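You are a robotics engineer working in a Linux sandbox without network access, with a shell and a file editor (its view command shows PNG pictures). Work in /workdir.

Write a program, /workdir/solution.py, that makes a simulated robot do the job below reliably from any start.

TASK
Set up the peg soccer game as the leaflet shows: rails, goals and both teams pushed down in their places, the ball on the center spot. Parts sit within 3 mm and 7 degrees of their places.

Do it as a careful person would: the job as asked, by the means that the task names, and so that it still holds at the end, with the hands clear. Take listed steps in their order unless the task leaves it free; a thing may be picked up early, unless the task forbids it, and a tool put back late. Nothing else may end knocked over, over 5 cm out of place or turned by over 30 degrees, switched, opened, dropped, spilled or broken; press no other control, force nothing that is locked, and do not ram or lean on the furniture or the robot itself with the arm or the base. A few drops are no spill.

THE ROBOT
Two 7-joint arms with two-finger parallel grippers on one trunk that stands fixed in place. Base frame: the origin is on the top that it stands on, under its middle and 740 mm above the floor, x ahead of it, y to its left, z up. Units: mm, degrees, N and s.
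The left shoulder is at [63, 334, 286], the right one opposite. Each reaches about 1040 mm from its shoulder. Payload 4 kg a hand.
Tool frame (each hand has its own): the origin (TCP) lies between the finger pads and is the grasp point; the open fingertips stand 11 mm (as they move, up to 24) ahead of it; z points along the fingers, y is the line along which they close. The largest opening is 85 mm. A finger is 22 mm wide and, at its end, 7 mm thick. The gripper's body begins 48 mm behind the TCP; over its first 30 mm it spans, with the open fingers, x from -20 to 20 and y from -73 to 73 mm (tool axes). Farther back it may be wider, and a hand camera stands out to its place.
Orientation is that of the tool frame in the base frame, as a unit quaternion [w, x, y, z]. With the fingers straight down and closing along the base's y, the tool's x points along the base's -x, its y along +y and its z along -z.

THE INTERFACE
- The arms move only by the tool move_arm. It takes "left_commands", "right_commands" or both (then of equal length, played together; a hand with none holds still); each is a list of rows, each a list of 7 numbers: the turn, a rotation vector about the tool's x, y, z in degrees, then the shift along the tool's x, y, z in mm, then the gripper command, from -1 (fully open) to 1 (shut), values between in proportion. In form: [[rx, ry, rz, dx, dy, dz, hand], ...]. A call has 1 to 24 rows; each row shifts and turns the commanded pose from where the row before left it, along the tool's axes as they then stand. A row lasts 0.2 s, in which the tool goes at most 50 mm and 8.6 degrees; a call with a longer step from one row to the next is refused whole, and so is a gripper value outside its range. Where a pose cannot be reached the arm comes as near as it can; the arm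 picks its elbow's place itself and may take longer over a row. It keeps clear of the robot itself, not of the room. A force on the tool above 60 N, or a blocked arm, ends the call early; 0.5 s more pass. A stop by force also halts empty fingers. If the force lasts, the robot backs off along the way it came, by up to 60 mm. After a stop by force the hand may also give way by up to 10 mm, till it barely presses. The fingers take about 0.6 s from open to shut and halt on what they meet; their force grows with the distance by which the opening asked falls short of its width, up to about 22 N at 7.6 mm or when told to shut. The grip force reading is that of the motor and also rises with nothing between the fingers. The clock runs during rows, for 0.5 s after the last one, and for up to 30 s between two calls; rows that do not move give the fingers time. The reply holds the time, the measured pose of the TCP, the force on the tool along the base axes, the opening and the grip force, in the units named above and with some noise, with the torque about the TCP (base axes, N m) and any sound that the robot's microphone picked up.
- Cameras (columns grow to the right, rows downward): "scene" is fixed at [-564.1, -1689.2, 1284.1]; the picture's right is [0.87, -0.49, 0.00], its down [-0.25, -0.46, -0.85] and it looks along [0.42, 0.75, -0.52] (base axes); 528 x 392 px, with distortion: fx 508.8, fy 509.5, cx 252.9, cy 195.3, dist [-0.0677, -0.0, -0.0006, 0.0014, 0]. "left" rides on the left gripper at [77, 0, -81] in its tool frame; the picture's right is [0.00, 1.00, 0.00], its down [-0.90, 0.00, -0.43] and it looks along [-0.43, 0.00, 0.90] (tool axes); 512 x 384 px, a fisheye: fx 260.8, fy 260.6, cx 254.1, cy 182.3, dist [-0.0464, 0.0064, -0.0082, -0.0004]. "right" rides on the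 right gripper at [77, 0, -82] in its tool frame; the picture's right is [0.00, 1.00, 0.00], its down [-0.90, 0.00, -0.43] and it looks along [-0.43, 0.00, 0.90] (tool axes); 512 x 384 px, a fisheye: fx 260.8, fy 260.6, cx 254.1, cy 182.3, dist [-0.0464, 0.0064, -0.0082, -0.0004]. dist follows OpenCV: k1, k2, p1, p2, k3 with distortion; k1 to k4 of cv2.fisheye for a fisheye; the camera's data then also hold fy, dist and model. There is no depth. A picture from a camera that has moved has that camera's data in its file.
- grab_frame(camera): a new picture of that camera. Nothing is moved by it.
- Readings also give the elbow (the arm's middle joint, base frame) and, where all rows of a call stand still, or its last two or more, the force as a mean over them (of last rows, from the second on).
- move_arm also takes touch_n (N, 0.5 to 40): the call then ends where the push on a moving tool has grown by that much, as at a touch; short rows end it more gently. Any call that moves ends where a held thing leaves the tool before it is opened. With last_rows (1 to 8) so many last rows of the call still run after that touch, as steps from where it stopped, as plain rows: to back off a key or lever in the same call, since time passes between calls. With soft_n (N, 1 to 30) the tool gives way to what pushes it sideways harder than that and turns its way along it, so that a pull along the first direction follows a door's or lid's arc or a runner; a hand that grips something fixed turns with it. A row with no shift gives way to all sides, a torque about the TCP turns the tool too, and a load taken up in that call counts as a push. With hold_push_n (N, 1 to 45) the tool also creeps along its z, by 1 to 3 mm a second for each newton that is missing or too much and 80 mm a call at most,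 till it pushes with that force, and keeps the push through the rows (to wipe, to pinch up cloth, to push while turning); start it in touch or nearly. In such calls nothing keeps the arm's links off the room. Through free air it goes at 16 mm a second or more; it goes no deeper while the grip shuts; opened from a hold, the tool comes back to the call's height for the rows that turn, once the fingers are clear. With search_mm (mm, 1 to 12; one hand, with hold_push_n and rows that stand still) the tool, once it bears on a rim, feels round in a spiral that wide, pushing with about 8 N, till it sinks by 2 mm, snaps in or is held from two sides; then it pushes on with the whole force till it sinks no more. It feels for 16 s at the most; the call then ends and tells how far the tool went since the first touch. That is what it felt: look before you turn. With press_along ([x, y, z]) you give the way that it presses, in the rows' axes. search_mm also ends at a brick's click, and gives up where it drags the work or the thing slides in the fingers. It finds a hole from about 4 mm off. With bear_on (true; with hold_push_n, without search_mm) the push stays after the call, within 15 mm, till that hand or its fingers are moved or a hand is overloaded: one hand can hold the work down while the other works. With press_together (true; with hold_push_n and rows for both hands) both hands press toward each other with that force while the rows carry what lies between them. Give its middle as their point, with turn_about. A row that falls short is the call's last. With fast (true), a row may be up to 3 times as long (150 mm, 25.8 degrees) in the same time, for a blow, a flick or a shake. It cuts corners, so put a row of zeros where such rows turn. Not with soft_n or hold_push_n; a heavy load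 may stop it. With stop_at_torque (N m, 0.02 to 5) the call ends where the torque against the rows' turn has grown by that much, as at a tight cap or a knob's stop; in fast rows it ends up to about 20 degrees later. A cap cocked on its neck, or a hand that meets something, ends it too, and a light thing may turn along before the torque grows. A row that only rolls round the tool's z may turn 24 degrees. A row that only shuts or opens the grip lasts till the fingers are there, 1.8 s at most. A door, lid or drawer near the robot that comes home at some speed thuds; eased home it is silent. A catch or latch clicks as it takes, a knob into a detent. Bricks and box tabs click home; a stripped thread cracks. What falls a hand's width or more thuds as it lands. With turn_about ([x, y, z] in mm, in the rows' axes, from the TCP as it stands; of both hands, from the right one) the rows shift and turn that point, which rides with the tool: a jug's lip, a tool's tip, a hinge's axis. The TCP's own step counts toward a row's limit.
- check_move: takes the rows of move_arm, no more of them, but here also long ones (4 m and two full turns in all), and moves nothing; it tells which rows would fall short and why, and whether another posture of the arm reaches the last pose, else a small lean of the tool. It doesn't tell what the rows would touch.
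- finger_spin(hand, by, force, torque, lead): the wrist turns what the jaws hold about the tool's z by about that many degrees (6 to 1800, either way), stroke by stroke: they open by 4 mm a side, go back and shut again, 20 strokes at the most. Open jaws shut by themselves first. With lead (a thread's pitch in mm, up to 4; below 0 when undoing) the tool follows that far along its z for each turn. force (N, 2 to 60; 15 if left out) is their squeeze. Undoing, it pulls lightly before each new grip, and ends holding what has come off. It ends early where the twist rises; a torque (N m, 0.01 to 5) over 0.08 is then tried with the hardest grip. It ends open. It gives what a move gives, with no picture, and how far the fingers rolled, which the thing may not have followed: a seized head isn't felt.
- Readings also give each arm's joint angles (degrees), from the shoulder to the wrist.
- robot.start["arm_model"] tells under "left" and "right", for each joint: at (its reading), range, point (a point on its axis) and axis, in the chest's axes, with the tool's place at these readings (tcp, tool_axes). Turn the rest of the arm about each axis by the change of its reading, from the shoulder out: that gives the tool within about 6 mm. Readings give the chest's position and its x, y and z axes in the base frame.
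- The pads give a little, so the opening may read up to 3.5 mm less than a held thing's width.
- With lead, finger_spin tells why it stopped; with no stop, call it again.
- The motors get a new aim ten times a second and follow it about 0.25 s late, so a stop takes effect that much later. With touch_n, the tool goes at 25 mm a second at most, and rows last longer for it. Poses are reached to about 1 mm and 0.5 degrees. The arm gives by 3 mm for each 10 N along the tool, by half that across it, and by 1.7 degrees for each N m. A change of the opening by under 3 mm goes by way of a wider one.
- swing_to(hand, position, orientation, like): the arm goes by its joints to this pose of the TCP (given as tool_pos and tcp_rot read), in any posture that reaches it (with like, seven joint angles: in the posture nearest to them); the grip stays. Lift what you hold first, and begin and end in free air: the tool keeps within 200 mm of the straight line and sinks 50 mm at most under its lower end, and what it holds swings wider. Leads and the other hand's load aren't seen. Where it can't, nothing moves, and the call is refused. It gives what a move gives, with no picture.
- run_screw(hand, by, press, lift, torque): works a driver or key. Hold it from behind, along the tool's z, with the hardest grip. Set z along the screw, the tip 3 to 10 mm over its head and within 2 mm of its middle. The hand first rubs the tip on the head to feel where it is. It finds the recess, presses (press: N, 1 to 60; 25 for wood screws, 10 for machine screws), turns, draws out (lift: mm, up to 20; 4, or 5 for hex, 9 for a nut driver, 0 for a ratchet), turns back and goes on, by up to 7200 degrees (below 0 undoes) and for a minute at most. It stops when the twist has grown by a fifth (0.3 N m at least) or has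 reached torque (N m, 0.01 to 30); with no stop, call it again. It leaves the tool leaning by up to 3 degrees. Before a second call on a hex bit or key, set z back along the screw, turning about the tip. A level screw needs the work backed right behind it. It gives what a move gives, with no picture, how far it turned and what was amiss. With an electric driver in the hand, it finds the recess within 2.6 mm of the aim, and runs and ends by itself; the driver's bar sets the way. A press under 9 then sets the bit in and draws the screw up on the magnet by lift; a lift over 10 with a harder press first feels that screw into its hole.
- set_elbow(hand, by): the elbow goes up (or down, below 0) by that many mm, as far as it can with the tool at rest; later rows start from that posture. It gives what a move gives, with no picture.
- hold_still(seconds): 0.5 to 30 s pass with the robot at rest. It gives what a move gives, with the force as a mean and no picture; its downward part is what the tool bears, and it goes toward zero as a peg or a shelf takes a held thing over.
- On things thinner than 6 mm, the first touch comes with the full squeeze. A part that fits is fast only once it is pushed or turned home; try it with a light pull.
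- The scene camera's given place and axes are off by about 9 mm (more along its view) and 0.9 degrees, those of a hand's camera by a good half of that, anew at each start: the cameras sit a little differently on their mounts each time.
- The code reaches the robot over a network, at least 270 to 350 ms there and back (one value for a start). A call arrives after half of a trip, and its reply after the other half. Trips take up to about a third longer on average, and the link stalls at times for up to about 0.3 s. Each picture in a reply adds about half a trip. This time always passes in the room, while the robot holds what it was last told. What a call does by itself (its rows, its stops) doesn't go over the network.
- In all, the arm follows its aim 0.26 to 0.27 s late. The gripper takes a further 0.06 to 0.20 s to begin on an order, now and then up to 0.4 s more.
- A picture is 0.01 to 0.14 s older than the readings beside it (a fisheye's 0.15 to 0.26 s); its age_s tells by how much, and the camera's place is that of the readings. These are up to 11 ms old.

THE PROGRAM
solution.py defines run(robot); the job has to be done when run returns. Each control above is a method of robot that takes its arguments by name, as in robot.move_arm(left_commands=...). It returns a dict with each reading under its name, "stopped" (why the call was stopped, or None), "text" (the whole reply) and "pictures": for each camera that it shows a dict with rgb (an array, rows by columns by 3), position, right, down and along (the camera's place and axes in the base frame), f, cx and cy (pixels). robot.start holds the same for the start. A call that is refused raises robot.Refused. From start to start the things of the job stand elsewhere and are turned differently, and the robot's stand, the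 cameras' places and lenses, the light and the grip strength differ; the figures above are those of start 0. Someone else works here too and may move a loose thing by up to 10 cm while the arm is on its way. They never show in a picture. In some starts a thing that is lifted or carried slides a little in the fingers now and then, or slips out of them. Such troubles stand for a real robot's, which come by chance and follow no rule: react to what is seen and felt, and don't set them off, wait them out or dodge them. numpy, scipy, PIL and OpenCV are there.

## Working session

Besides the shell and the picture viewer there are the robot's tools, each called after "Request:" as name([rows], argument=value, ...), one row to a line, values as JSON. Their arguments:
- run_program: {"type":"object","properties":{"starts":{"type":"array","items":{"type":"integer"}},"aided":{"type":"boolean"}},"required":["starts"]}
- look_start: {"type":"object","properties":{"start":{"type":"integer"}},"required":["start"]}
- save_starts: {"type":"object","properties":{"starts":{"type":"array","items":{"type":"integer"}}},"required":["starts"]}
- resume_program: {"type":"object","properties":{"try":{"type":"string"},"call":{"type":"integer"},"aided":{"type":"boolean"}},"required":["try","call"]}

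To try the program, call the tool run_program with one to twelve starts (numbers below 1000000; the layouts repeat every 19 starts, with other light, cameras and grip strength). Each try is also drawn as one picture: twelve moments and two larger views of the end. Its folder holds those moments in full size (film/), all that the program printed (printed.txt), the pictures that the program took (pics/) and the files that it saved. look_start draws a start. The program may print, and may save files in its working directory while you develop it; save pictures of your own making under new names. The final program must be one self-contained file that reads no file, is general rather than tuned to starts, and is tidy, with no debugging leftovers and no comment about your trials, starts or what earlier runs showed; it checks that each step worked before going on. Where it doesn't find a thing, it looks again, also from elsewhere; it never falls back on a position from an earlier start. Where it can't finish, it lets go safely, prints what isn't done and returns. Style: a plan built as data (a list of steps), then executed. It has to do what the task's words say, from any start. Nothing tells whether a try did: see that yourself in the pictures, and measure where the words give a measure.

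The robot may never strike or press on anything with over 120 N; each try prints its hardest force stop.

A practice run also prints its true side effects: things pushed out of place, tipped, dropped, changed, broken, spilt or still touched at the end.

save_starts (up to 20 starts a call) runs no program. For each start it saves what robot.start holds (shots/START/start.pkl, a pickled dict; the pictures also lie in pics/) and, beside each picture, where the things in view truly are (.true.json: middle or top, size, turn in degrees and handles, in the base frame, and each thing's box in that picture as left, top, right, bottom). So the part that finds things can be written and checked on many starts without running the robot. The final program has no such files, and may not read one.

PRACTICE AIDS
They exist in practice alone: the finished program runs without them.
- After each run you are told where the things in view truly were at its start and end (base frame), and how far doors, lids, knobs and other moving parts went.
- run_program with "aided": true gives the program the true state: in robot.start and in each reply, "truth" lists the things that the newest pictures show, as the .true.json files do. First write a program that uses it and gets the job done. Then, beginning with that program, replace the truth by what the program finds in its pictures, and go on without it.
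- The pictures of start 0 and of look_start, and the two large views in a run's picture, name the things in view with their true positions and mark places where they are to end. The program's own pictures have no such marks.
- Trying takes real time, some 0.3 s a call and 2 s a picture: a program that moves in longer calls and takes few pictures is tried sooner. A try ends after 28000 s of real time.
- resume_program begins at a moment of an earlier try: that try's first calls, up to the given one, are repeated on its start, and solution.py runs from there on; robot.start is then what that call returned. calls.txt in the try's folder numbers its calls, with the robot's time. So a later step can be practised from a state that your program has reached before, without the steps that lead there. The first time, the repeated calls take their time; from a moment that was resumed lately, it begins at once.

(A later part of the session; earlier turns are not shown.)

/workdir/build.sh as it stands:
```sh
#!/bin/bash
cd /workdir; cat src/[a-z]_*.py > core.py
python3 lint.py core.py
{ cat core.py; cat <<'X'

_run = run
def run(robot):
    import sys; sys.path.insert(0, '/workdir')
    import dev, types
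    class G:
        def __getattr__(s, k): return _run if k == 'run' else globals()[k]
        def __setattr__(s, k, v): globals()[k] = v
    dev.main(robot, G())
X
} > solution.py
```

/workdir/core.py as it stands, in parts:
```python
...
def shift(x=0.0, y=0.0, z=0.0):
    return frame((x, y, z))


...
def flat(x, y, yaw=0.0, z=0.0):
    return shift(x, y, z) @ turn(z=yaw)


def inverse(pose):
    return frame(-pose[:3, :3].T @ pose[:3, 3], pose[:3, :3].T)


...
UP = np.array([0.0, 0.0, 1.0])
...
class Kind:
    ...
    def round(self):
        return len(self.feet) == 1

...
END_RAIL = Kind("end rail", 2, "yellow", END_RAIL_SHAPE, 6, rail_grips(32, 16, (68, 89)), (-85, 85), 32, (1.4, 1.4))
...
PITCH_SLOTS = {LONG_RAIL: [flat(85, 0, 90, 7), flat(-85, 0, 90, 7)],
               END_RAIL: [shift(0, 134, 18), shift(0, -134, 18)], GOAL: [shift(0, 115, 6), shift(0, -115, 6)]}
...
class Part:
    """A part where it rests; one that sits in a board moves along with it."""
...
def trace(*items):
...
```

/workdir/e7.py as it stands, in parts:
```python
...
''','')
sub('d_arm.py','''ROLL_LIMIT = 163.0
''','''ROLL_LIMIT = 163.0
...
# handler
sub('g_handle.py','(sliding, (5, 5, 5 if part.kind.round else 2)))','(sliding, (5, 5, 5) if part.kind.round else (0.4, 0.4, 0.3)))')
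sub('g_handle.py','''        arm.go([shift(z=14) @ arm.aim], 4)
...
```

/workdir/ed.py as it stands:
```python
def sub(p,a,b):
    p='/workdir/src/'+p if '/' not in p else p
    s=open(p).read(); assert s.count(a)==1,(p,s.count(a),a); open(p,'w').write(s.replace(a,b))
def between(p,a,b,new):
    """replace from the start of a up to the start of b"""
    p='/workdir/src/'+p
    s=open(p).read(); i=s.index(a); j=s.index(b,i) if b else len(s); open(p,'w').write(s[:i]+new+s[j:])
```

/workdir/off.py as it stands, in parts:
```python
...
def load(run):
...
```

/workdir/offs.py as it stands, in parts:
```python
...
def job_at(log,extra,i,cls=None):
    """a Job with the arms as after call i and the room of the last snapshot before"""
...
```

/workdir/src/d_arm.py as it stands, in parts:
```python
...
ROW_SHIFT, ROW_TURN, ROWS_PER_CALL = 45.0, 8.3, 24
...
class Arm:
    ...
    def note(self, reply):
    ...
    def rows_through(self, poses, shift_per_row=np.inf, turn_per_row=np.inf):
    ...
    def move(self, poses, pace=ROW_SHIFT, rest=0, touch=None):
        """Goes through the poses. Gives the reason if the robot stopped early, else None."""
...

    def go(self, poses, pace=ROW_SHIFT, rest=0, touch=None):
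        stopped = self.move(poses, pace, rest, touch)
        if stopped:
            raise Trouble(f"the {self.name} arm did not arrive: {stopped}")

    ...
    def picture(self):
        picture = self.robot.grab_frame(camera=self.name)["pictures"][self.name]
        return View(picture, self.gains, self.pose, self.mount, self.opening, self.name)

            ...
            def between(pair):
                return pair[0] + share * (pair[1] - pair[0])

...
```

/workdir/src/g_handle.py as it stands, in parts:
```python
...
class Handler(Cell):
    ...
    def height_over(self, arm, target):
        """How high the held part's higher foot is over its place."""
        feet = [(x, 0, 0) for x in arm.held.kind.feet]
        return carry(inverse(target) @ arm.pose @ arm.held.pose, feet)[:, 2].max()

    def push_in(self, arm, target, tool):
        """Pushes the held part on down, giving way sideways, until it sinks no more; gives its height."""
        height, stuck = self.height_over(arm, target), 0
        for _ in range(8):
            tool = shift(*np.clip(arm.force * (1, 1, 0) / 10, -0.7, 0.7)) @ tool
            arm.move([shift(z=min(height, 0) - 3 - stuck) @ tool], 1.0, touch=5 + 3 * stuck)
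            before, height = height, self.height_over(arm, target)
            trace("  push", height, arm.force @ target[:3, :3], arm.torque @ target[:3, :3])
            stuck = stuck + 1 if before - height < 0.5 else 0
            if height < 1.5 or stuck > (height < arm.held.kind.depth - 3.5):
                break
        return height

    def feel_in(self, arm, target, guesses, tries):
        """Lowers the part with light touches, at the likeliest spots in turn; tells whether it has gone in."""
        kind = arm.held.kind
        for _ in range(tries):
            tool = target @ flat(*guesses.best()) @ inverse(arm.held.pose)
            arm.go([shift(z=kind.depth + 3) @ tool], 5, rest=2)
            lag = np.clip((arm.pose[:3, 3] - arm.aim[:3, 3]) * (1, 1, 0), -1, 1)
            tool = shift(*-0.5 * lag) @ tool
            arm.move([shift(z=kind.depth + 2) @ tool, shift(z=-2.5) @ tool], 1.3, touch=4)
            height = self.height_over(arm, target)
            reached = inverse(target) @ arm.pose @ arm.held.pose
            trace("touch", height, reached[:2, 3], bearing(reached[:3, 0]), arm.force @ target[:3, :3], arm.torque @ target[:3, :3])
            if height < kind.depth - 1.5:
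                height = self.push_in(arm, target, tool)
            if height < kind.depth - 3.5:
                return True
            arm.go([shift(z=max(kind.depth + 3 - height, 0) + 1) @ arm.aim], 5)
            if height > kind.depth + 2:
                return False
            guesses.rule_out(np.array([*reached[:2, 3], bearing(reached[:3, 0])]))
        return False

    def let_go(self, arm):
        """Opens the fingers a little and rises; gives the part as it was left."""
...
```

Request:
run_program(starts=[1,2,6,9,11,13,16,18])

```text
start 1: the program ran to its end; ended at 911 s after 412 calls; force stops 0; side effects: none; picture: runs/016_start1/film.png
truly, at the start (base frame, mm): long rail middle [350.0, 255.0, 27.0], turned 6.0 degrees; end rail middle [357.0, 187.0, 20.0], turned 6.0 degrees; white goal middle [290.0, -259.0, 40.0], turned -90.0 degrees; red peg player middle [333.0, -384.0, 27.0], turned -58.0 degrees; red peg player middle [231.0, -335.0, 27.0], turned 134.0 degrees; red peg player middle [381.0, -339.0, 27.0], turned -152.0 degrees; red peg player middle [574.0, -299.0, 27.0], turned -32.0 degrees; long rail middle [347.0, 289.0, 27.0], turned 6.0 degrees; end rail middle [354.0, 221.0, 20.0], turned 6.0 degrees; white goal middle [290.0, -211.0, 40.0], turned -90.0 degrees; blue peg player middle [443.0, -321.0, 9.0], turned 1.0 degrees; blue peg player middle [153.0, -170.0, 27.0], turned -131.0 degrees; blue peg player middle [288.0, -355.0, 27.0], turned -114.0 degrees; blue peg player middle [159.0, -49.0, 27.0], turned -5.0 degrees; white wooden ball middle [221.0, -133.0, 10.0], turned 140.0 degrees; peg soccer leaflet middle [629.0, -5.0, 133.0], turned -90.0 degrees
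truly, at the end (base frame, mm): long rail middle [450.0, -5.0, 29.0], turned -90.0 degrees; end rail middle [365.0, 130.0, 50.0], turned 0.0 degrees; white goal middle [364.0, -120.0, 42.0], turned -90.0 degrees; red peg player middle [333.0, -384.0, 27.0], turned -58.0 degrees; red peg player middle [231.0, -335.0, 27.0], turned 134.0 degrees; red peg player middle [381.0, -339.0, 27.0], turned -152.0 degrees; red peg player middle [574.0, -299.0, 27.0], turned -32.0 degrees; long rail middle [280.0, -5.0, 29.0], turned -90.0 degrees; end rail middle [366.0, -140.0, 34.0], turned 0.0 degrees; white goal middle [365.0, 110.0, 42.0], turned -90.0 degrees; blue peg player middle [443.0, -321.0, 9.0], turned 1.0 degrees; blue peg player middle [153.0, -170.0, 27.0], turned -131.0 degrees; blue peg player middle [288.0, -355.0, 27.0], turned -114.0 degrees; blue peg player middle [159.0, -49.0, 27.0], turned -5.0 degrees; white wooden ball middle [221.0, -133.0, 10.0], turned 140.0 degrees; catch cup middle [255.0, 645.0, 9.0], turned -90.0 degrees
The game is set up.

start 2: the program ran to its end; ended at 988 s after 419 calls; force stops 0; side effects: none; picture: runs/016_start2/film.png
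truly, at the start (base frame, mm): long rail middle [291.0, 275.0, 27.0], turned -5.0 degrees; end rail middle [286.0, 207.0, 20.0], turned -5.0 degrees; white goal middle [290.0, -259.0, 40.0], turned -90.0 degrees; red peg player middle [360.0, -368.0, 27.0], turned 94.0 degrees; red peg player middle [433.0, -311.0, 27.0], turned -116.0 degrees; red peg player middle [196.0, 32.0, 27.0], turned 175.0 degrees; red peg player middle [456.0, -166.0, 20.0], turned -100.0 degrees; long rail middle [294.0, 309.0, 27.0], turned -5.0 degrees; end rail middle [289.0, 241.0, 20.0], turned -5.0 degrees; white goal middle [290.0, -211.0, 40.0], turned -90.0 degrees; blue peg player middle [146.0, -270.0, 27.0], turned -146.0 degrees; blue peg player middle [294.0, -330.0, 27.0], turned 28.0 degrees; blue peg player middle [506.0, -348.0, 27.0], turned -102.0 degrees; blue peg player middle [175.0, -231.0, 27.0], turned -62.0 degrees; white wooden ball middle [413.0, -239.0, 26.0], turned 63.0 degrees; soccer pitch middle [365.0, -5.0, 9.0], turned -90.0 degrees
truly, at the end (base frame, mm): long rail middle [450.0, -5.0, 29.0], turned -90.0 degrees; end rail middle [365.0, 130.0, 34.0], turned 0.0 degrees; white goal middle [366.0, -120.0, 42.0], turned -90.0 degrees; red peg player middle [360.0, -368.0, 27.0], turned 94.0 degrees; red peg player middle [433.0, -311.0, 27.0], turned -116.0 degrees; red peg player middle [196.0, 32.0, 27.0], turned 175.0 degrees; red peg player middle [595.0, -289.0, 27.0], turned -145.0 degrees; long rail middle [280.0, -5.0, 29.0], turned -90.0 degrees; end rail middle [366.0, -140.0, 34.0], turned -180.0 degrees; white goal middle [364.0, 110.0, 42.0], turned -90.0 degrees; blue peg player middle [146.0, -270.0, 27.0], turned -146.0 degrees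; blue peg player middle [294.0, -330.0, 27.0], turned 28.0 degrees; blue peg player middle [506.0, -348.0, 27.0], turned -102.0 degrees; blue peg player middle [175.0, -231.0, 27.0], turned -62.0 degrees; white wooden ball middle [413.0, -239.0, 26.0], turned 63.0 degrees; catch cup middle [255.0, 645.0, 9.0], turned -90.0 degrees
The game is set up.

start 6: the program ran to its end; ended at 941 s after 391 calls; force stops 0; side effects: none; picture: runs/016_start6/film.png
truly, at the start (base frame, mm): long rail middle [385.0, 288.0, 27.0], turned 4.0 degrees; end rail middle [390.0, 220.0, 20.0], turned 4.0 degrees; white goal middle [290.0, -259.0, 40.0], turned -90.0 degrees; red peg player middle [499.0, 66.0, 27.0], turned 97.0 degrees; red peg player middle [223.0, -28.0, 27.0], turned 155.0 degrees; red peg player middle [237.0, -328.0, 27.0], turned -109.0 degrees; red peg player middle [444.0, -345.0, 27.0], turned 154.0 degrees; long rail middle [382.0, 321.0, 27.0], turned 4.0 degrees; end rail middle [387.0, 254.0, 20.0], turned 4.0 degrees; white goal middle [290.0, -211.0, 40.0], turned -90.0 degrees; blue peg player middle [449.0, -166.0, 19.0], turned -156.0 degrees; blue peg player middle [291.0, -321.0, 27.0], turned -80.0 degrees; blue peg player middle [184.0, -128.0, 27.0], turned 7.0 degrees; blue peg player middle [435.0, -385.0, 27.0], turned 174.0 degrees; white wooden ball middle [494.0, -176.0, 10.0], turned 174.0 degrees; team stand middle [365.0, -235.0, 8.0], turned -90.0 degrees
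truly, at the end (base frame, mm): long rail middle [450.0, -4.0, 29.0], turned 90.0 degrees; end rail middle [365.0, 130.0, 34.0], turned 0.0 degrees; white goal middle [365.0, -120.0, 42.0], turned -90.0 degrees; red peg player middle [499.0, 66.0, 27.0], turned 97.0 degrees; red peg player middle [136.0, -191.0, 27.0], turned 138.0 degrees; red peg player middle [237.0, -328.0, 27.0], turned -109.0 degrees; red peg player middle [444.0, -345.0, 27.0], turned 154.0 degrees; long rail middle [280.0, -4.0, 29.0], turned -90.0 degrees; end rail middle [365.0, -139.0, 34.0], turned 0.0 degrees; white goal middle [365.0, 110.0, 42.0], turned -90.0 degrees; blue peg player middle [596.0, -290.0, 27.0], turned 166.0 degrees; blue peg player middle [291.0, -321.0, 27.0], turned -80.0 degrees; blue peg player middle [184.0, -128.0, 27.0], turned 7.0 degrees; blue peg player middle [435.0, -385.0, 27.0], turned 174.0 degrees; white wooden ball middle [494.0, -176.0, 10.0], turned 174.0 degrees; catch cup middle [255.0, 645.0, 9.0], turned -90.0 degrees
The game is set up.

start 9: the program ran to its end; ended at 555 s after 265 calls; force stops 0; side effects: none; picture: runs/016_start9/film.png
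truly, at the start (base frame, mm): long rail middle [284.0, -58.0, 27.0], turned 1.0 degrees; end rail middle [285.0, -126.0, 20.0], turned 1.0 degrees; white goal middle [240.0, -609.0, 40.0], turned -90.0 degrees; red peg player middle [281.0, -692.0, 27.0], turned 50.0 degrees; red peg player middle [241.0, -667.0, 27.0], turned -2.0 degrees; red peg player middle [167.0, -461.0, 27.0], turned 77.0 degrees; red peg player middle [449.0, -334.0, 27.0], turned -114.0 degrees; long rail middle [283.0, -24.0, 27.0], turned 1.0 degrees; end rail middle [284.0, -92.0, 20.0], turned 1.0 degrees; white goal middle [240.0, -561.0, 40.0], turned -90.0 degrees; blue peg player middle [549.0, -632.0, 27.0], turned 113.0 degrees; blue peg player middle [98.0, -574.0, 27.0], turned -167.0 degrees; blue peg player middle [56.0, -613.0, 27.0], turned -132.0 degrees; blue peg player middle [140.0, -523.0, 27.0], turned -72.0 degrees; white wooden ball middle [168.0, -405.0, 10.0], turned -165.0 degrees; long spacer middle [420.0, 39.0, 40.0], turned -90.0 degrees
truly, at the end (base frame, mm): long rail middle [400.0, -354.0, 29.0], turned 90.0 degrees; end rail middle [315.0, -220.0, 34.0], turned 0.0 degrees; white goal middle [315.0, -470.0, 42.0], turned -90.0 degrees; red peg player middle [281.0, -692.0, 27.0], turned 50.0 degrees; red peg player middle [241.0, -667.0, 27.0], turned -2.0 degrees; red peg player middle [167.0, -461.0, 27.0], turned 77.0 degrees; red peg player middle [449.0, -334.0, 27.0], turned -114.0 degrees; long rail middle [230.0, -354.0, 29.0], turned -90.0 degrees; end rail middle [315.0, -489.0, 34.0], turned 0.0 degrees; white goal middle [315.0, -240.0, 42.0], turned -90.0 degrees; blue peg player middle [549.0, -632.0, 27.0], turned 113.0 degrees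; blue peg player middle [98.0, -574.0, 27.0], turned -167.0 degrees; blue peg player middle [56.0, -613.0, 27.0], turned -132.0 degrees; blue peg player middle [140.0, -523.0, 27.0], turned -72.0 degrees; white wooden ball middle [168.0, -405.0, 10.0], turned -165.0 degrees; marble chute middle [315.0, 583.0, 34.0], turned -180.0 degrees
The game is set up.

start 11: the program ran to its end; ended at 1089 s after 403 calls; force stops 0; side effects: none; picture: runs/016_start11/film.png
truly, at the start (base frame, mm): long rail middle [390.0, 245.0, 27.0], turned 1.0 degrees; end rail middle [391.0, 177.0, 20.0], turned 1.0 degrees; white goal middle [290.0, -309.0, 40.0], turned -90.0 degrees; red peg player middle [494.0, -126.0, 27.0], turned 79.0 degrees; red peg player middle [403.0, -390.0, 27.0], turned 21.0 degrees; red peg player middle [506.0, -173.0, 27.0], turned 96.0 degrees; red peg player middle [567.0, -335.0, 27.0], turned 122.0 degrees; long rail middle [390.0, 279.0, 27.0], turned 1.0 degrees; end rail middle [391.0, 211.0, 20.0], turned 1.0 degrees; white goal middle [290.0, -261.0, 40.0], turned -90.0 degrees; blue peg player middle [561.0, -396.0, 27.0], turned 82.0 degrees; blue peg player middle [502.0, 22.0, 27.0], turned -41.0 degrees; blue peg player middle [205.0, -40.0, 27.0], turned -60.0 degrees; blue peg player middle [134.0, -285.0, 27.0], turned -97.0 degrees; white wooden ball middle [343.0, -372.0, 10.0], turned 116.0 degrees; peg soccer leaflet middle [629.0, -55.0, 133.0], turned -90.0 degrees
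truly, at the end (base frame, mm): long rail middle [450.0, -54.0, 29.0], turned 90.0 degrees; end rail middle [365.0, 80.0, 34.0], turned 0.0 degrees; white goal middle [290.0, -308.0, 40.0], turned -90.0 degrees; red peg player middle [494.0, -126.0, 27.0], turned 79.0 degrees; red peg player middle [403.0, -390.0, 27.0], turned 21.0 degrees; red peg player middle [506.0, -173.0, 27.0], turned 96.0 degrees; red peg player middle [567.0, -335.0, 27.0], turned 122.0 degrees; long rail middle [280.0, -54.0, 29.0], turned -90.0 degrees; end rail middle [365.0, -189.0, 34.0], turned 0.0 degrees; white goal middle [345.0, -212.0, 36.0], turned 94.0 degrees; blue peg player middle [561.0, -396.0, 27.0], turned 82.0 degrees; blue peg player middle [502.0, 22.0, 27.0], turned -41.0 degrees; blue peg player middle [205.0, -40.0, 27.0], turned -60.0 degrees; blue peg player middle [134.0, -285.0, 27.0], turned -97.0 degrees; white wooden ball middle [343.0, -372.0, 10.0], turned 116.0 degrees; marble run base middle [365.0, 595.0, 123.0], turned -90.0 degrees
Stopped: no hand can get there to pass the goal on.
Not done: goal at the red end, goal at the blue end, red player at (0, 85), red player at (-48, 20), red player at (48, 60), red player at (0, -40), blue player at (0, -85), blue player at (-48, -60), blue player at (48, -20), blue player at (0, 40), ball on the center spot

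start 13: the program ran to its end; ended at 605 s after 298 calls; force stops 0; side effects: none; picture: runs/016_start13/film.png
truly, at the start (base frame, mm): long rail middle [378.0, 295.0, 27.0], turned -1.0 degrees; end rail middle [376.0, 227.0, 20.0], turned -1.0 degrees; white goal middle [290.0, -259.0, 40.0], turned -90.0 degrees; red peg player middle [203.0, -31.0, 27.0], turned -85.0 degrees; red peg player middle [152.0, -274.0, 27.0], turned 28.0 degrees; red peg player middle [545.0, -261.0, 27.0], turned 16.0 degrees; red peg player middle [296.0, -336.0, 27.0], turned -140.0 degrees; long rail middle [378.0, 329.0, 27.0], turned -1.0 degrees; end rail middle [377.0, 261.0, 20.0], turned -1.0 degrees; white goal middle [290.0, -211.0, 40.0], turned -90.0 degrees; blue peg player middle [406.0, -349.0, 27.0], turned 75.0 degrees; blue peg player middle [166.0, 23.0, 27.0], turned 74.0 degrees; blue peg player middle [91.0, -115.0, 27.0], turned 17.0 degrees; blue peg player middle [229.0, 6.0, 27.0], turned -151.0 degrees; white wooden ball middle [152.0, -207.0, 10.0], turned 59.0 degrees; peg soccer leaflet middle [629.0, -5.0, 133.0], turned -90.0 degrees
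truly, at the end (base frame, mm): long rail middle [450.0, -5.0, 29.0], turned 90.0 degrees; end rail middle [366.0, 128.0, 43.0], turned 1.0 degrees; white goal middle [365.0, -120.0, 42.0], turned -90.0 degrees; red peg player middle [203.0, -31.0, 27.0], turned -85.0 degrees; red peg player middle [152.0, -274.0, 27.0], turned 28.0 degrees; red peg player middle [545.0, -261.0, 27.0], turned 16.0 degrees; red peg player middle [296.0, -336.0, 27.0], turned -140.0 degrees; long rail middle [280.0, -5.0, 29.0], turned -90.0 degrees; end rail middle [365.0, -141.0, 34.0], turned 0.0 degrees; white goal middle [365.0, 110.0, 42.0], turned -89.0 degrees; blue peg player middle [406.0, -349.0, 27.0], turned 75.0 degrees; blue peg player middle [166.0, 23.0, 27.0], turned 74.0 degrees; blue peg player middle [91.0, -115.0, 27.0], turned 17.0 degrees; blue peg player middle [229.0, 6.0, 27.0], turned -151.0 degrees; white wooden ball middle [152.0, -207.0, 10.0], turned 59.0 degrees; catch cup middle [255.0, 645.0, 9.0], turned -90.0 degrees
The game is set up.

start 16: the program ran to its end; ended at 1184 s after 473 calls; force stops 0; side effects: none; picture: runs/016_start16/film.png
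truly, at the start (base frame, mm): long rail middle [309.0, 203.0, 27.0], turned 4.0 degrees; end rail middle [314.0, 135.0, 20.0], turned 4.0 degrees; white goal middle [290.0, -309.0, 40.0], turned -90.0 degrees; red peg player middle [204.0, -207.0, 27.0], turned 121.0 degrees; red peg player middle [410.0, -392.0, 27.0], turned 60.0 degrees; red peg player middle [117.0, -146.0, 27.0], turned -95.0 degrees; red peg player middle [568.0, -273.0, 27.0], turned 62.0 degrees; long rail middle [307.0, 237.0, 27.0], turned 4.0 degrees; end rail middle [311.0, 169.0, 20.0], turned 4.0 degrees; white goal middle [290.0, -261.0, 40.0], turned -90.0 degrees; blue peg player middle [309.0, -395.0, 27.0], turned -161.0 degrees; blue peg player middle [566.0, -344.0, 27.0], turned -60.0 degrees; blue peg player middle [105.0, -242.0, 27.0], turned -44.0 degrees; blue peg player middle [147.0, -294.0, 27.0], turned -146.0 degrees; white wooden ball middle [482.0, -340.0, 10.0], turned 156.0 degrees; peg soccer leaflet middle [597.0, 29.0, 133.0], turned -92.0 degrees
truly, at the end (base frame, mm): long rail middle [450.0, -55.0, 29.0], turned 90.0 degrees; end rail middle [365.0, 80.0, 34.0], turned 0.0 degrees; white goal middle [366.0, -170.0, 42.0], turned -90.0 degrees; red peg player middle [204.0, -207.0, 27.0], turned 121.0 degrees; red peg player middle [410.0, -392.0, 27.0], turned 60.0 degrees; red peg player middle [117.0, -146.0, 27.0], turned -95.0 degrees; red peg player middle [568.0, -273.0, 27.0], turned 62.0 degrees; long rail middle [280.0, -55.0, 29.0], turned -90.0 degrees; end rail middle [365.0, -190.0, 34.0], turned 180.0 degrees; white goal middle [366.0, 60.0, 42.0], turned -90.0 degrees; blue peg player middle [309.0, -395.0, 27.0], turned -161.0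 degrees; blue peg player middle [566.0, -344.0, 27.0], turned -60.0 degrees; blue peg player middle [105.0, -242.0, 27.0], turned -44.0 degrees; blue peg player middle [147.0, -294.0, 27.0], turned -146.0 degrees; white wooden ball middle [482.0, -340.0, 10.0], turned 156.0 degrees; catch cup middle [255.0, 595.0, 9.0], turned -90.0 degrees
The game is set up.

start 18: the program ran to its end; ended at 802 s after 354 calls; force stops 0; side effects: none; picture: runs/016_start18/film.png
truly, at the start (base frame, mm): long rail middle [273.0, 261.0, 27.0], turned -5.0 degrees; end rail middle [267.0, 193.0, 20.0], turned -5.0 degrees; white goal middle [240.0, -259.0, 40.0], turned -90.0 degrees; red peg player middle [463.0, -328.0, 27.0], turned -54.0 degrees; red peg player middle [447.0, 66.0, 27.0], turned -19.0 degrees; red peg player middle [288.0, -371.0, 27.0], turned 47.0 degrees; red peg player middle [56.0, -205.0, 27.0], turned -144.0 degrees; long rail middle [276.0, 295.0, 27.0], turned -5.0 degrees; end rail middle [270.0, 227.0, 20.0], turned -5.0 degrees; white goal middle [240.0, -211.0, 40.0], turned -90.0 degrees; blue peg player middle [411.0, -345.0, 27.0], turned -2.0 degrees; blue peg player middle [112.0, -199.0, 27.0], turned 67.0 degrees; blue peg player middle [107.0, -239.0, 27.0], turned 117.0 degrees; white wooden ball middle [113.0, -151.0, 10.0], turned 50.0 degrees; peg soccer leaflet middle [579.0, -5.0, 133.0], turned -90.0 degrees; soccer pitch middle [315.0, -5.0, 9.0], turned -90.0 degrees
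truly, at the end (base frame, mm): long rail middle [400.0, -5.0, 29.0], turned 90.0 degrees; end rail middle [316.0, 131.0, 34.0], turned 0.0 degrees; white goal middle [315.0, -120.0, 42.0], turned -90.0 degrees; red peg player middle [463.0, -328.0, 27.0], turned -54.0 degrees; red peg player middle [447.0, 66.0, 27.0], turned -19.0 degrees; red peg player middle [131.0, 60.0, 27.0], turned 139.0 degrees; red peg player middle [56.0, -205.0, 27.0], turned -144.0 degrees; long rail middle [230.0, -5.0, 29.0], turned -90.0 degrees; end rail middle [315.0, -139.0, 34.0], turned 0.0 degrees; white goal middle [315.0, 110.0, 42.0], turned -90.0 degrees; blue peg player middle [411.0, -345.0, 27.0], turned -2.0 degrees; blue peg player middle [112.0, -199.0, 27.0], turned 67.0 degrees; blue peg player middle [107.0, -239.0, 27.0], turned 117.0 degrees; blue peg player middle [89.0, -24.0, 27.0], turned -25.0 degrees; white wooden ball middle [113.0, -151.0, 10.0], turned 50.0 degrees; marble run base middle [315.0, 645.0, 123.0], turned -90.0 degrees
The game is set up.
```

```bash
cd /workdir; cat > tv.sh <<'EOF'
#!/bin/bash
# tv.sh run from to
awk -v a=$2 -v b=$3 '{n=substr($1,2)+0} n>=a&&n<=b' runs/$1/trace.txt | grep -v "board\|found\|calib\|leaflet" | sed 's/ c[0-9]*\]/]/; s/  */ /g' | cut -c1-${4:-150}
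EOF
chmod +x tv.sh; echo "## 1"; ./tv.sh 016_start1 60 420 | grep -v "own view" | awk '/step end rail at the red/{p=1} /step goal at the red/{p=0} p'; ./tv.sh 016_start1 380 420 | tail -7; echo "## 13";  ./tv.sh 016_start13 60 420 | awk '/step end rail at the red/{p=1} /step end rail at the blue/{p=0} p';  ./tv.sh 016_start13 280 420 | tail -7
```

```text
## 1
[126 t284] === step end rail at the red end
[129 t292] pick end rail right [357.57 187.61 44.49] (5.93 [-0. -0.]) 0.00 6
[134 t300] closed 6.30 [ 0.21 -0.22 0.42] [ 0.37 -1.58 1.09]
[144 t317] shown 0.74 286 [-0.07 -0.43 -2.15] [-0.6 1.86 0.02]
[147 t327] INJECT drop end rail row 3 of 6 tipped
[149 t333] look for end rail [340.13 -4.86 164.72]
[163 t362] fallen end rail [358.95 31.01 53.49] [0.99 0.12 0. ] [-0.12 0.99 0.06] 0.81 356
[177 t415] fallen end rail [359.31 30.8 53.6 ] [0.99 0.12 0. ] [-0.12 0.99 0.06] 0.79 348
[177 t415] trouble: the end rail slipped out of the fingers
[179 t438] pick end rail right [309.8 23.73 71.01] (6.97 [3.26 0.37]) 9.00 32
[181 t440] refit end rail [361.29 15.45 52.69] [0.04 0.51 0. ] 0.91 102
[184 t445] refit end rail [361.62 15.39 52.69] [ 0.33 -0.06 0. ] 0.94 78
[186 t448] closed 32.40 [-0.26 0.18 0.18] [ 0.79 -0.84 -0.64]
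[193 t468] hand over right [390.7 -2.6 130.4] (0.12 [45.03 0.05]) 0.00 6
[196 t470] seen 0.76 168 [-0.6 -0.27 -0.17] [-3.02 0.05 -0.01]
[199 t477] closed 6.50 [ 0. -0.02 -0.02] [-1.32 -0.05 0.52]
[214 t504] shown 0.79 321 [ 0.03 0.29 -0.42] [ 0.26 -0.09 0. ]
[222 t520] touch 31.32 [ 0.51 -0.42] 0.11 [-0. -0.3 1.8] [-0.01 0.12 0.01]
[225 t524] touch 31.22 [-0.29 -0.12] -0.01 [ 0.3 -0.2 0.9] [ 0.02 0.11 -0. ]
[229 t532] touch 16.16 [0.12 0.88] -0.00 [-0.1 0. -0.7] [-0. -0.02 -0.01]
[230 t534] push 16.16 [-0.39 1.3 1.2 ] [-0. -0.01 -0.01]
[231 t536] push 16.16 [-0.2 0.3 0.8] [ 0.01 -0.02 -0.06]
[239 t549] finger on left [ 1.12 -0.07 15.2 ] [-0.8 0.5 1.7]
[239 t549] pressed 15.20
[245 t560] finger on left [ 0.02 -0.27 15.3 ] [0.2 0.8 1. ]
[245 t560] pressed 15.30
[249 t564] in place end rail 1 0.65 100 0.54
[249 t564] === step end rail at the blue end
[252 t571] pick end rail left [352.71 221.5 44.49] (6.07 [-0. -0.]) 0.00 6
[257 t579] closed 6.60 [-0.07 0.06 0.05] [-1.17 1.02 0.29]
[268 t598] shown 0.86 335 [-0.09 0.78 -0.07] [ 0.88 -0.56 -0.32]
[277 t619] touch 0.76 [ 0.21 -0.01] 0.04 [ 0.4 -1.2 -1.2] [ 0.03 -0. -0.02]
[278 t621] push 0.81 [-0.2 0.9 0.2] [ 0.02 -0.02 0.03]
[282 t626] in place end rail 1 0.97 191 1.20
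[396 t878] in place goal 1 0.98 103 0.42
[409 t901] in place long rail 4 0.77 334 0.22
[409 t901] in place long rail 4 0.79 348 0.30
[409 t901] in place end rail 4 0.50 190 2.36
[409 t901] in place end rail 4 0.80 311 1.23
[409 t901] in place goal 4 0.84 350 0.58
[409 t901] in place goal 4 0.90 384 0.44
## 13
[141 t312] === step end rail at the red end
[144 t320] pick end rail left [378.28 227.71 44.49] (0.45 [-0. -0.]) 0.00 6
[149 t328] closed 6.40 [ 0.01 -0.14 -0.02] [0.52 0.04 0.19]
[160 t347] shown 0.81 333 [ 0.43 0.98 -4.88] [ 1.28 -0.09 0.24]
[166 t357] own view 0.95 74 0.46 [ 0.06 -0.13 0.12]
[169 t365] touch 14.60 [-0.63 -0.26] 0.11 [-0.6 -0.09 -0.7 ] [-0.01 0.04 -0.02]
[170 t367] push 14.70 [-0.3 0.3 1.3] [-0.03 0.1 0. ]
[171 t369] push 14.25 [ 0.1 -0. 0.9] [ 0.03 0.14 -0.01]
[179 t383] finger on left [ 0.65 -0.35 8.8 ] [0.6 0.9 1.5]
[179 t383] pressed 8.78
[185 t395] finger on left [-0.05 -0.35 8.9 ] [ 0. -0.1 1.9]
[185 t395] pressed 8.88
[189 t400] in place end rail 1 0.86 134 1.71
[282 t572] in place goal 1 0.97 96 0.72
[295 t595] in place long rail 4 0.82 368 0.59
[295 t595] in place long rail 4 0.75 336 0.84
[295 t595] in place end rail 4 0.46 177 1.75
[295 t595] in place end rail 4 0.82 317 1.63
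[295 t595] in place goal 4 0.91 404 0.46
[295 t595] in place goal 4 0.90 374 0.46
```

```bash
cd /workdir && echo "## 11"; ./tv.sh 016_start11 60 420 | awk '/step goal at the red/{p=1} p' | uniq -f2 | head -50; for s in 2 6 16 18; do echo "## $s";  grep -h "INJECT\|trouble\|hand over\|drag\|pressed\|  seen\|fallen" runs/016_start$s/trace.txt | sed 's/ c[0-9]*\]/]/; s/  */ /g' | cut -c1-130; done
```

```text
## 11
[248 t593] === step goal at the red end
[250 t598] pick goal left [ 286.84 -260.62 82.45] (0.05 [-0. -0.]) 0.00 10
[255 t606] closed 9.90 [-0.16 -0.07 -0.22] [ 0.13 -0.16 -1.15]
[256 t608] INJECT drop goal row 4 of 7 tipped
[258 t615] look for goal [ 290.22 -260.3 97.25]
[274 t652] fallen goal [ 316.03 -218.24 38.82] [-1. 0.07 0.06] [-0.06 0. -1. ] 0.42 70
[294 t722] fallen goal [ 315.71 -204.95 35.65] [ 1. -0.08 0. ] [-0.03 -0.39 -0.92] 0.73 139
[294 t722] trouble: the goal slipped out of the fingers
[303 t781] finger on left [ 0.35 -1.28 -0.47] [0.1 0.2 0.2]
[303 t781] drag goal [24.93 -1.93 0. ]
[304 t784] dragged [-0.3 -0.1 0.4]
[305 t786] look for goal [ 340.63 -206.87 35.65]
[317 t807] fallen goal [ 324.86 -201.8 35.43] [1. 0.01 0. ] [ 0. -0.37 -0.93] 0.78 112
[337 t882] fallen goal [ 324.63 -202.78 35.7 ] [1. 0.01 0. ] [ 0.01 -0.35 -0.94] 0.79 135
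[346 t930] finger on right [ 0.84 0.37 -3.08] [ 0.2 0.1 -0.2]
[346 t930] drag goal [25. 0.14 0. ]
[347 t933] dragged [ 0. -0.3 0.2]
[348 t935] look for goal [ 349.63 -202.64 35.7 ]
[364 t968] fallen goal [ 343.91 -211.84 36.61] [1. 0.06 0.02] [ 0.02 0. -1. ] 0.78 134
[377 t1012] fallen goal [ 344.4 -211.99 35.12] [1. 0.06 0. ] [ 0. 0. -1.] 0.81 168
[385 t1051] pick goal right [ 344.9 -220.84 58.2 ] (93.66 [59.99 3.68]) 12.57 64
[387 t1052] refit goal [ 344.56 -212.04 71.12] [0.25 0.02 0. ] 0.70 57
[390 t1058] refit goal [ 344.33 -212.2 71.12] [-0.23 -0.16 0. ] 0.89 71
[392 t1062] closed 63.80 [-0.01 -0.41 2.36] [-0.29 -0.1 -1.12]
[394 t1066] trouble: no hand can get there to pass the goal on
## 2
[251 t544] INJECT drop goal row 1 of 8 tipped
[266 t572] fallen goal [476.03 -21.37 44.54] [ 0.07 0.99 -0.14] [ 0.39 -0.16 -0.91] 0.48 184
[278 t613] fallen goal [487.38 -54.26 50.13] [-0. 1. -0.02] [-0. -0.02 -1. ] 0.41 139
[295 t665] fallen goal [ 361.15 -115.49 41.62] [ 1. -0. -0.] [ 0. -0.82 0.57] 0.89 326
[308 t708] fallen goal [ 362.05 -114.62 41.27] [ 1. -0. -0.] [-0. -0.83 0.55] 0.79 387
[308 t708] trouble: the goal slipped out of the fingers
[321 t752] INJECT drop goal row 3 of 15 tipped
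[340 t796] fallen goal [400.25 -30.41 23. ] [-0.53 -0.85 -0. ] [-0.85 0.53 -0. ] 0.81 498
[353 t836] fallen goal [400.2 -30.84 23. ] [-0.53 -0.85 -0. ] [-0.85 0.53 -0. ] 0.89 488
[353 t836] trouble: the goal slipped out of the fingers
[370 t889] hand over left [389. -3.6 130.3] (89.91 [-44.9 0.2]) 0.00 10
[373 t890] seen 0.85 192 [0.1 1.05 0.13] [ 0.42 0.35 -1.43]
## 6
[127 t304] INJECT drop long rail row 4 of 7 
[142 t334] fallen long rail [381.78 320.43 26.03] [1. 0.09 0. ] [ 0. -0.03 1. ] 0.73 244
[155 t387] fallen long rail [381.77 320.8 26.17] [1. 0.1 0. ] [ 0. -0. 1.] 0.66 154
[155 t387] trouble: the long rail slipped out of the fingers
[232 t569] INJECT drop end rail row 11 of 14 tipped
[247 t601] fallen end rail [341.56 -21.26 43.84] [-0.96 0.22 0.19] [-0.24 -0.97 -0.08] 0.89 377
[260 t649] fallen end rail [340.22 -20.81 42.17] [-0.96 0.22 0.19] [-0.22 -0.97 0.04] 0.70 373
[260 t649] trouble: the end rail slipped out of the fingers
[297 t748] hand over left [391.2 -3. 130.6] (-0.12 [-44.77 0.05]) 0.00 6
[300 t750] seen 0.81 208 [ 0.15 -0.2 0.22] [ 1.33 0.26 -0.09]
## 16
[205 t455] INJECT drop goal row 5 of 13 tipped
[223 t500] fallen goal [ 352.69 -238.36 21.39] [-1. 0.01 -0.01] [ 0.02 0.87 -0.5 ] 0.84 351
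[243 t571] fallen goal [ 352.75 -239.29 21.53] [-1. 0. -0.01] [ 0.01 0.89 -0.46] 0.79 381
[243 t571] trouble: the goal slipped out of the fingers
[277 t663] fallen goal [401.84 -96.22 23. ] [-0.98 -0.18 0. ] [-0.18 0.98 -0. ] 0.83 474
[298 t732] fallen goal [401.93 -96.26 23. ] [-0.98 -0.18 0. ] [-0.18 0.98 0. ] 0.77 556
[298 t732] trouble: the goal slipped out of the fingers
[303 t764] drag goal [-24.58 -4.56 0. ]
[304 t767] dragged [1.7 0.3 5.3]
[322 t805] fallen goal [ 379.89 -100.86 23. ] [-0.98 -0.19 0. ] [-0.19 0.98 -0. ] 0.85 545
[339 t860] fallen goal [ 379.96 -100.59 23. ] [-0.98 -0.2 -0. ] [-0.2 0.98 0. ] 0.79 610
[350 t898] INJECT drop goal row 1 of 7 
[369 t940] fallen goal [ 378.68 -101.26 23. ] [-0.98 -0.2 0. ] [-0.2 0.98 -0. ] 0.81 524
[386 t997] fallen goal [ 378.89 -101.12 23. ] [-0.98 -0.2 0. ] [-0.2 0.98 0. ] 0.78 600
[386 t997] trouble: the goal slipped out of the fingers
[404 t1051] hand over right [391.9 -29.6 129.5] (89.91 [44.82 -0.12]) 0.00 10
[407 t1053] seen 0.89 259 [0.2 1.84 0.23] [ 1.71 -0.06 0.21]
## 18
[97 t219] INJECT drop long rail row 6 of 7 
[217 t462] INJECT drop goal row 1 of 7 tipped
[233 t495] fallen goal [ 243.64 -320.97 5. ] [1. 0.02 0. ] [ 0.02 -1. -0. ] 0.95 510
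[250 t556] fallen goal [ 243.38 -321.11 5. ] [1. 0.02 0. ] [ 0.02 -1. 0. ] 0.83 529
[250 t556] trouble: the goal slipped out of the fingers
[293 t675] hand over left [341.6 -3.2 129.6] (-90.18 [-45.23 0.07]) 0.00 10
[296 t676] seen 0.85 245 [ 0.16 -1.48 0.25] [-1.14 -0.07 -0.63]
```

```bash
cd /workdir && cat > e8.py <<'EOF'
from ed import *
sub('d_arm.py','''    def go(self, poses''','''    def rub(self, poses, force):
        """Goes slowly through the poses while pressing down, sinking as far as it can."""
        rows = self.rows_through(poses, 1.5, 0.8)[1][:ROWS_PER_CALL]
        down = [float(value) for value in -UP @ self.aim[:3, :3]]
        self.note(self.robot.move_arm(**{self.name + "_commands": rows}, hold_push_n=float(force), press_along=down))
        self.aim, self.doubt = self.pose, np.ones(2)

    def go(self, poses''')
between('g_handle.py','    def push_in(','    def feel_in(','''    def push_in(self, arm, target, tool):
        """Pushes the held part on down, giving way sideways, until it sinks no more; gives its height."""
        height, stuck = self.height_over(arm, target), 0
        for _ in range(8):
            tool = shift(*np.clip(arm.force * (1, 1, 0) / 10, -0.7, 0.7)) @ tool
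            arm.move([shift(z=min(height, 0) - 3 - stuck) @ tool], 1.0, touch=5 + 3 * stuck)
            before, height = height, self.height_over(arm, target)
            trace("  push", height, arm.force @ target[:3, :3], arm.torque @ target[:3, :3])
            stuck = stuck + 1 if before - height < 0.5 else 0
            if height < 1.5 or stuck > (height < arm.held.kind.depth - 3.5):
                break
        return height

    def work_in(self, arm, target):
        """Works a part that has entered but sticks to and fro, ever further, under a light push."""
        for size, force in ((1.2, 4), (2.0, 6), (2.8, 8), (2.8, 12)):
            if self.height_over(arm, target) < 1.5:
                break
            steps = np.array([(1, 0, 0), (-1, 0, 0), (0, 0, 0), (0, 1, 0), (0, -1, 0), (0, 0, 0.5), (0, 0, -0.5), (0, 0, 0)])
            arm.rub([target @ flat(*size * step) @ inverse(target) @ arm.aim for step in steps], force)
            trace("  worked", self.height_over(arm, target), arm.force @ target[:3, :3], (inverse(target) @ arm.pose @ arm.held.pose)[:3, 3])

''')
sub('g_handle.py','''            if height < kind.depth - 3.5:
                return True
''','''            if height < kind.depth - 3.5:
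                self.work_in(arm, target)
                return True
''')
EOF
python3 e8.py && ./build.sh && cat > exp.py <<'EOF'
import sys; sys.path.insert(0,'/workdir')
def run(robot):
    import offs, numpy as np
    from offs import load,job_at,Part,END_RAIL,PITCH_SLOTS,shift,inverse,flat,norm
    run,call,h,name,off=eval(open('/workdir/exp.txt').read())[tuple(np.round(robot.start['right_tool_pos'][:1])>300)[0]]
    views,extra,log=load('/workdir/runs/'+run)
    j=job_at(log,extra,call); j.robot=robot
    for a in j.arms: a.robot=robot
    arm=[a for a in j.arms if a.name==name][0]; arm.note(robot.start); arm.aim=arm.pose; arm.command=1.0
    target=j.room.pitch.pose@PITCH_SLOTS[END_RAIL][0]
    arm.held=Part(END_RAIL,inverse(arm.pose)@target@shift(z=h)); arm.held_width=6
    j.work_in(arm,target)
    j.let_go(arm); arm.picture()
EOF
echo "{True:('016_start1',231,16.16,'left',0),False:('016_start13',171,14.25,'left',0)}" > exp.txt; python3 showlog.py runs/016_start1 229 233 | cut -c1-260;  python3 showlog.py runs/016_start13 169 173 | cut -c1-260; python3 - <<'EOF'
import pickle
for r,i in (('016_start1',231),('016_start13',171)):
    log,_=pickle.load(open(f'/workdir/runs/{r}/log.pkl','rb')); print(log[i][2]['right_tool_pos'],log[i][2]['left_tool_pos'],log[i][2]['text'][:400])
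EOF
```

```text
attr? other T 627
229 move_arm left 15 532.0 [363.6, 129.6, 74.1] [57.1, 31.3, 32.9, 121.7, -30.1, 34.5, -3.0] [185.1, 147.6, 643.4] [-0.1, 0.0, -0.7] 6.5 stopped in row 4 (left hand): the force on the tool changed 
230 move_arm left 19 533.7 [363.2, 129.4, 74.1] [57.2, 31.3, 32.8, 121.8, -30.1, 34.5, -3.0] [186.0, 146.8, 641.8] [-0.4, 1.3, 1.2] 6.5 stopped in row 4 (left hand): the force on the tool changed 
231 move_arm left 20 535.5 [363.4, 129.5, 74.1] [57.1, 31.3, 32.8, 121.8, -30.0, 34.5, -3.1] [186.5, 145.9, 643.4] [-0.2, 0.3, 0.8] 6.5 stopped in row 5 (left hand): the force on the tool changed 
232 move_arm left 2 537.2 [363.4, 129.5, 74.0] [57.4, 31.6, 33.1, 121.3, -29.6, 35.2, -3.6] [184.1, 146.6, 639.8] [0.1, -0.2, -0.6] 16.0 
169 move_arm left 15 365.0 [364.8, 128.6, 77.4] [41.5, 28.6, 12.6, 120.6, -13.9, 32.0, -19.2] [216.8, 200.0, 654.6] [-0.6, -0.1, -0.7] 6.4 stopped in row 4 (left hand): the force on the tool changed 
170 move_arm left 18 366.7 [364.9, 128.4, 77.5] [41.5, 28.6, 12.5, 120.7, -13.9, 31.7, -19.2] [216.6, 199.3, 653.6] [-0.3, 0.3, 1.3] 6.4 stopped in row 4 (left hand): the force on the tool changed 
171 move_arm left 19 368.8 [364.9, 128.9, 76.7] [41.0, 28.8, 12.2, 120.5, -14.1, 31.9, -18.9] [214.6, 196.1, 653.6] [0.1, 0.0, 0.9] 6.4 stopped in row 6 (left hand): the force on the tool changed 
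172 move_arm left 2 370.3 [364.7, 128.9, 76.8] [41.5, 28.5, 12.5, 121.1, -13.9, 31.1, -19.2] [214.3, 200.6, 657.4] [0.2, 0.8, 0.1] 15.9 
[256.3, -642.9, 336.6] [363.4, 129.5, 74.1] t: 535.5
left_tool_pos: [363.4, 129.5, 74.1]
left_tcp_rot: [0.003, 1.0, 0.001, 0.002]
left_force: [-0.2, 0.3, 0.8]
left_ft_torque: [0.01, -0.02, -0.06]
left_gripper_width: 6.5
left_finger_force: 42.8
left_joint angles: [57.1, 31.3, 32.8, 121.8, -30.0, 34.5, -3.1]
left_elbow: [186.5, 145.9, 643.4]
right_tool_pos: [256.3, -642.9, 336.6]
right_tcp_rot: [0.0, -0.276, 0.961, -0.002]
right_force: [0.3, 
[257.1, -644.4, 332.5] [364.9, 128.9, 76.7] t: 368.8
left_tool_pos: [364.9, 128.9, 76.7]
left_tcp_rot: [0.012, 1.0, 0.005, -0.006]
left_force: [0.1, 0.0, 0.9]
left_ft_torque: [0.03, 0.14, -0.01]
left_gripper_width: 6.4
left_finger_force: 37.3
left_joint angles: [41.0, 28.8, 12.2, 120.5, -14.1, 31.9, -18.9]
left_elbow: [214.6, 196.1, 653.6]
right_tool_pos: [257.1, -644.4, 332.5]
right_tcp_rot: [0.004, -0.279, 0.96, 0.003]
right_force: [-0.2,
```

```bash
cd /workdir && ls && wc -l src/*.py && cat inject.txt && cat exp.py && cat exp.txt && cat build.sh
```

```text
__pycache__
build.sh
cam.py
core.py
dev.py
e1.py
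e2.py
e3.py
e4.py
e5.py
e6.py
e7.py
e8.py
ed.py
exp.py
exp.txt
fake.py
inhand.py
inject.txt
kit.py
lint.py
mont.py
moved.py
off.py
offs.py
pics
runs
shots
showlog.py
solution.py
src
src_014
start0
summ.py
summ.txt
t2.py
t3.py
t4.py
t5.py
t6.py
t7.py
t8.py
t_fallen.py
t_find.py
t_leaf.py
t_leaf2.py
t_pitch.py
t_plan.py
t_plan2.py
t_vol.py
tr.py
tv.sh
v
   244 src/a_base.py
   331 src/b_view.py
   485 src/c_parts.py
   216 src/d_arm.py
   152 src/e_room.py
   218 src/f_cell.py
   426 src/g_handle.py
   230 src/h_plan.py
    13 src/z_dbg.py
  2315 total
dict(rail=0.35,goal=0.6,most=2,tip=0.8,seed=1,steps=range(6))
import sys; sys.path.insert(0,'/workdir')
def run(robot):
    import offs, numpy as np
    from offs import load,job_at,Part,END_RAIL,PITCH_SLOTS,shift,inverse,flat,norm
    run,call,h,name,off=eval(open('/workdir/exp.txt').read())[tuple(np.round(robot.start['right_tool_pos'][:1])>300)[0]]
    views,extra,log=load('/workdir/runs/'+run)
    j=job_at(log,extra,call); j.robot=robot
    for a in j.arms: a.robot=robot
    arm=[a for a in j.arms if a.name==name][0]; arm.note(robot.start); arm.aim=arm.pose; arm.command=1.0
    target=j.room.pitch.pose@PITCH_SLOTS[END_RAIL][0]
    arm.held=Part(END_RAIL,inverse(arm.pose)@target@shift(z=h)); arm.held_width=6
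    j.work_in(arm,target)
    j.let_go(arm); arm.picture()
{True:('016_start1',231,16.16,'left',0),False:('016_start13',171,14.25,'left',0)}
#!/bin/bash
cd /workdir; cat src/[a-z]_*.py > core.py
python3 lint.py core.py
{ cat core.py; cat <<'X'

_run = run
def run(robot):
    import sys; sys.path.insert(0, '/workdir')
    import dev, types
    class G:
        def __getattr__(s, k): return _run if k == 'run' else globals()[k]
        def __setattr__(s, k, v): globals()[k] = v
    dev.main(robot, G())
X
} > solution.py
```

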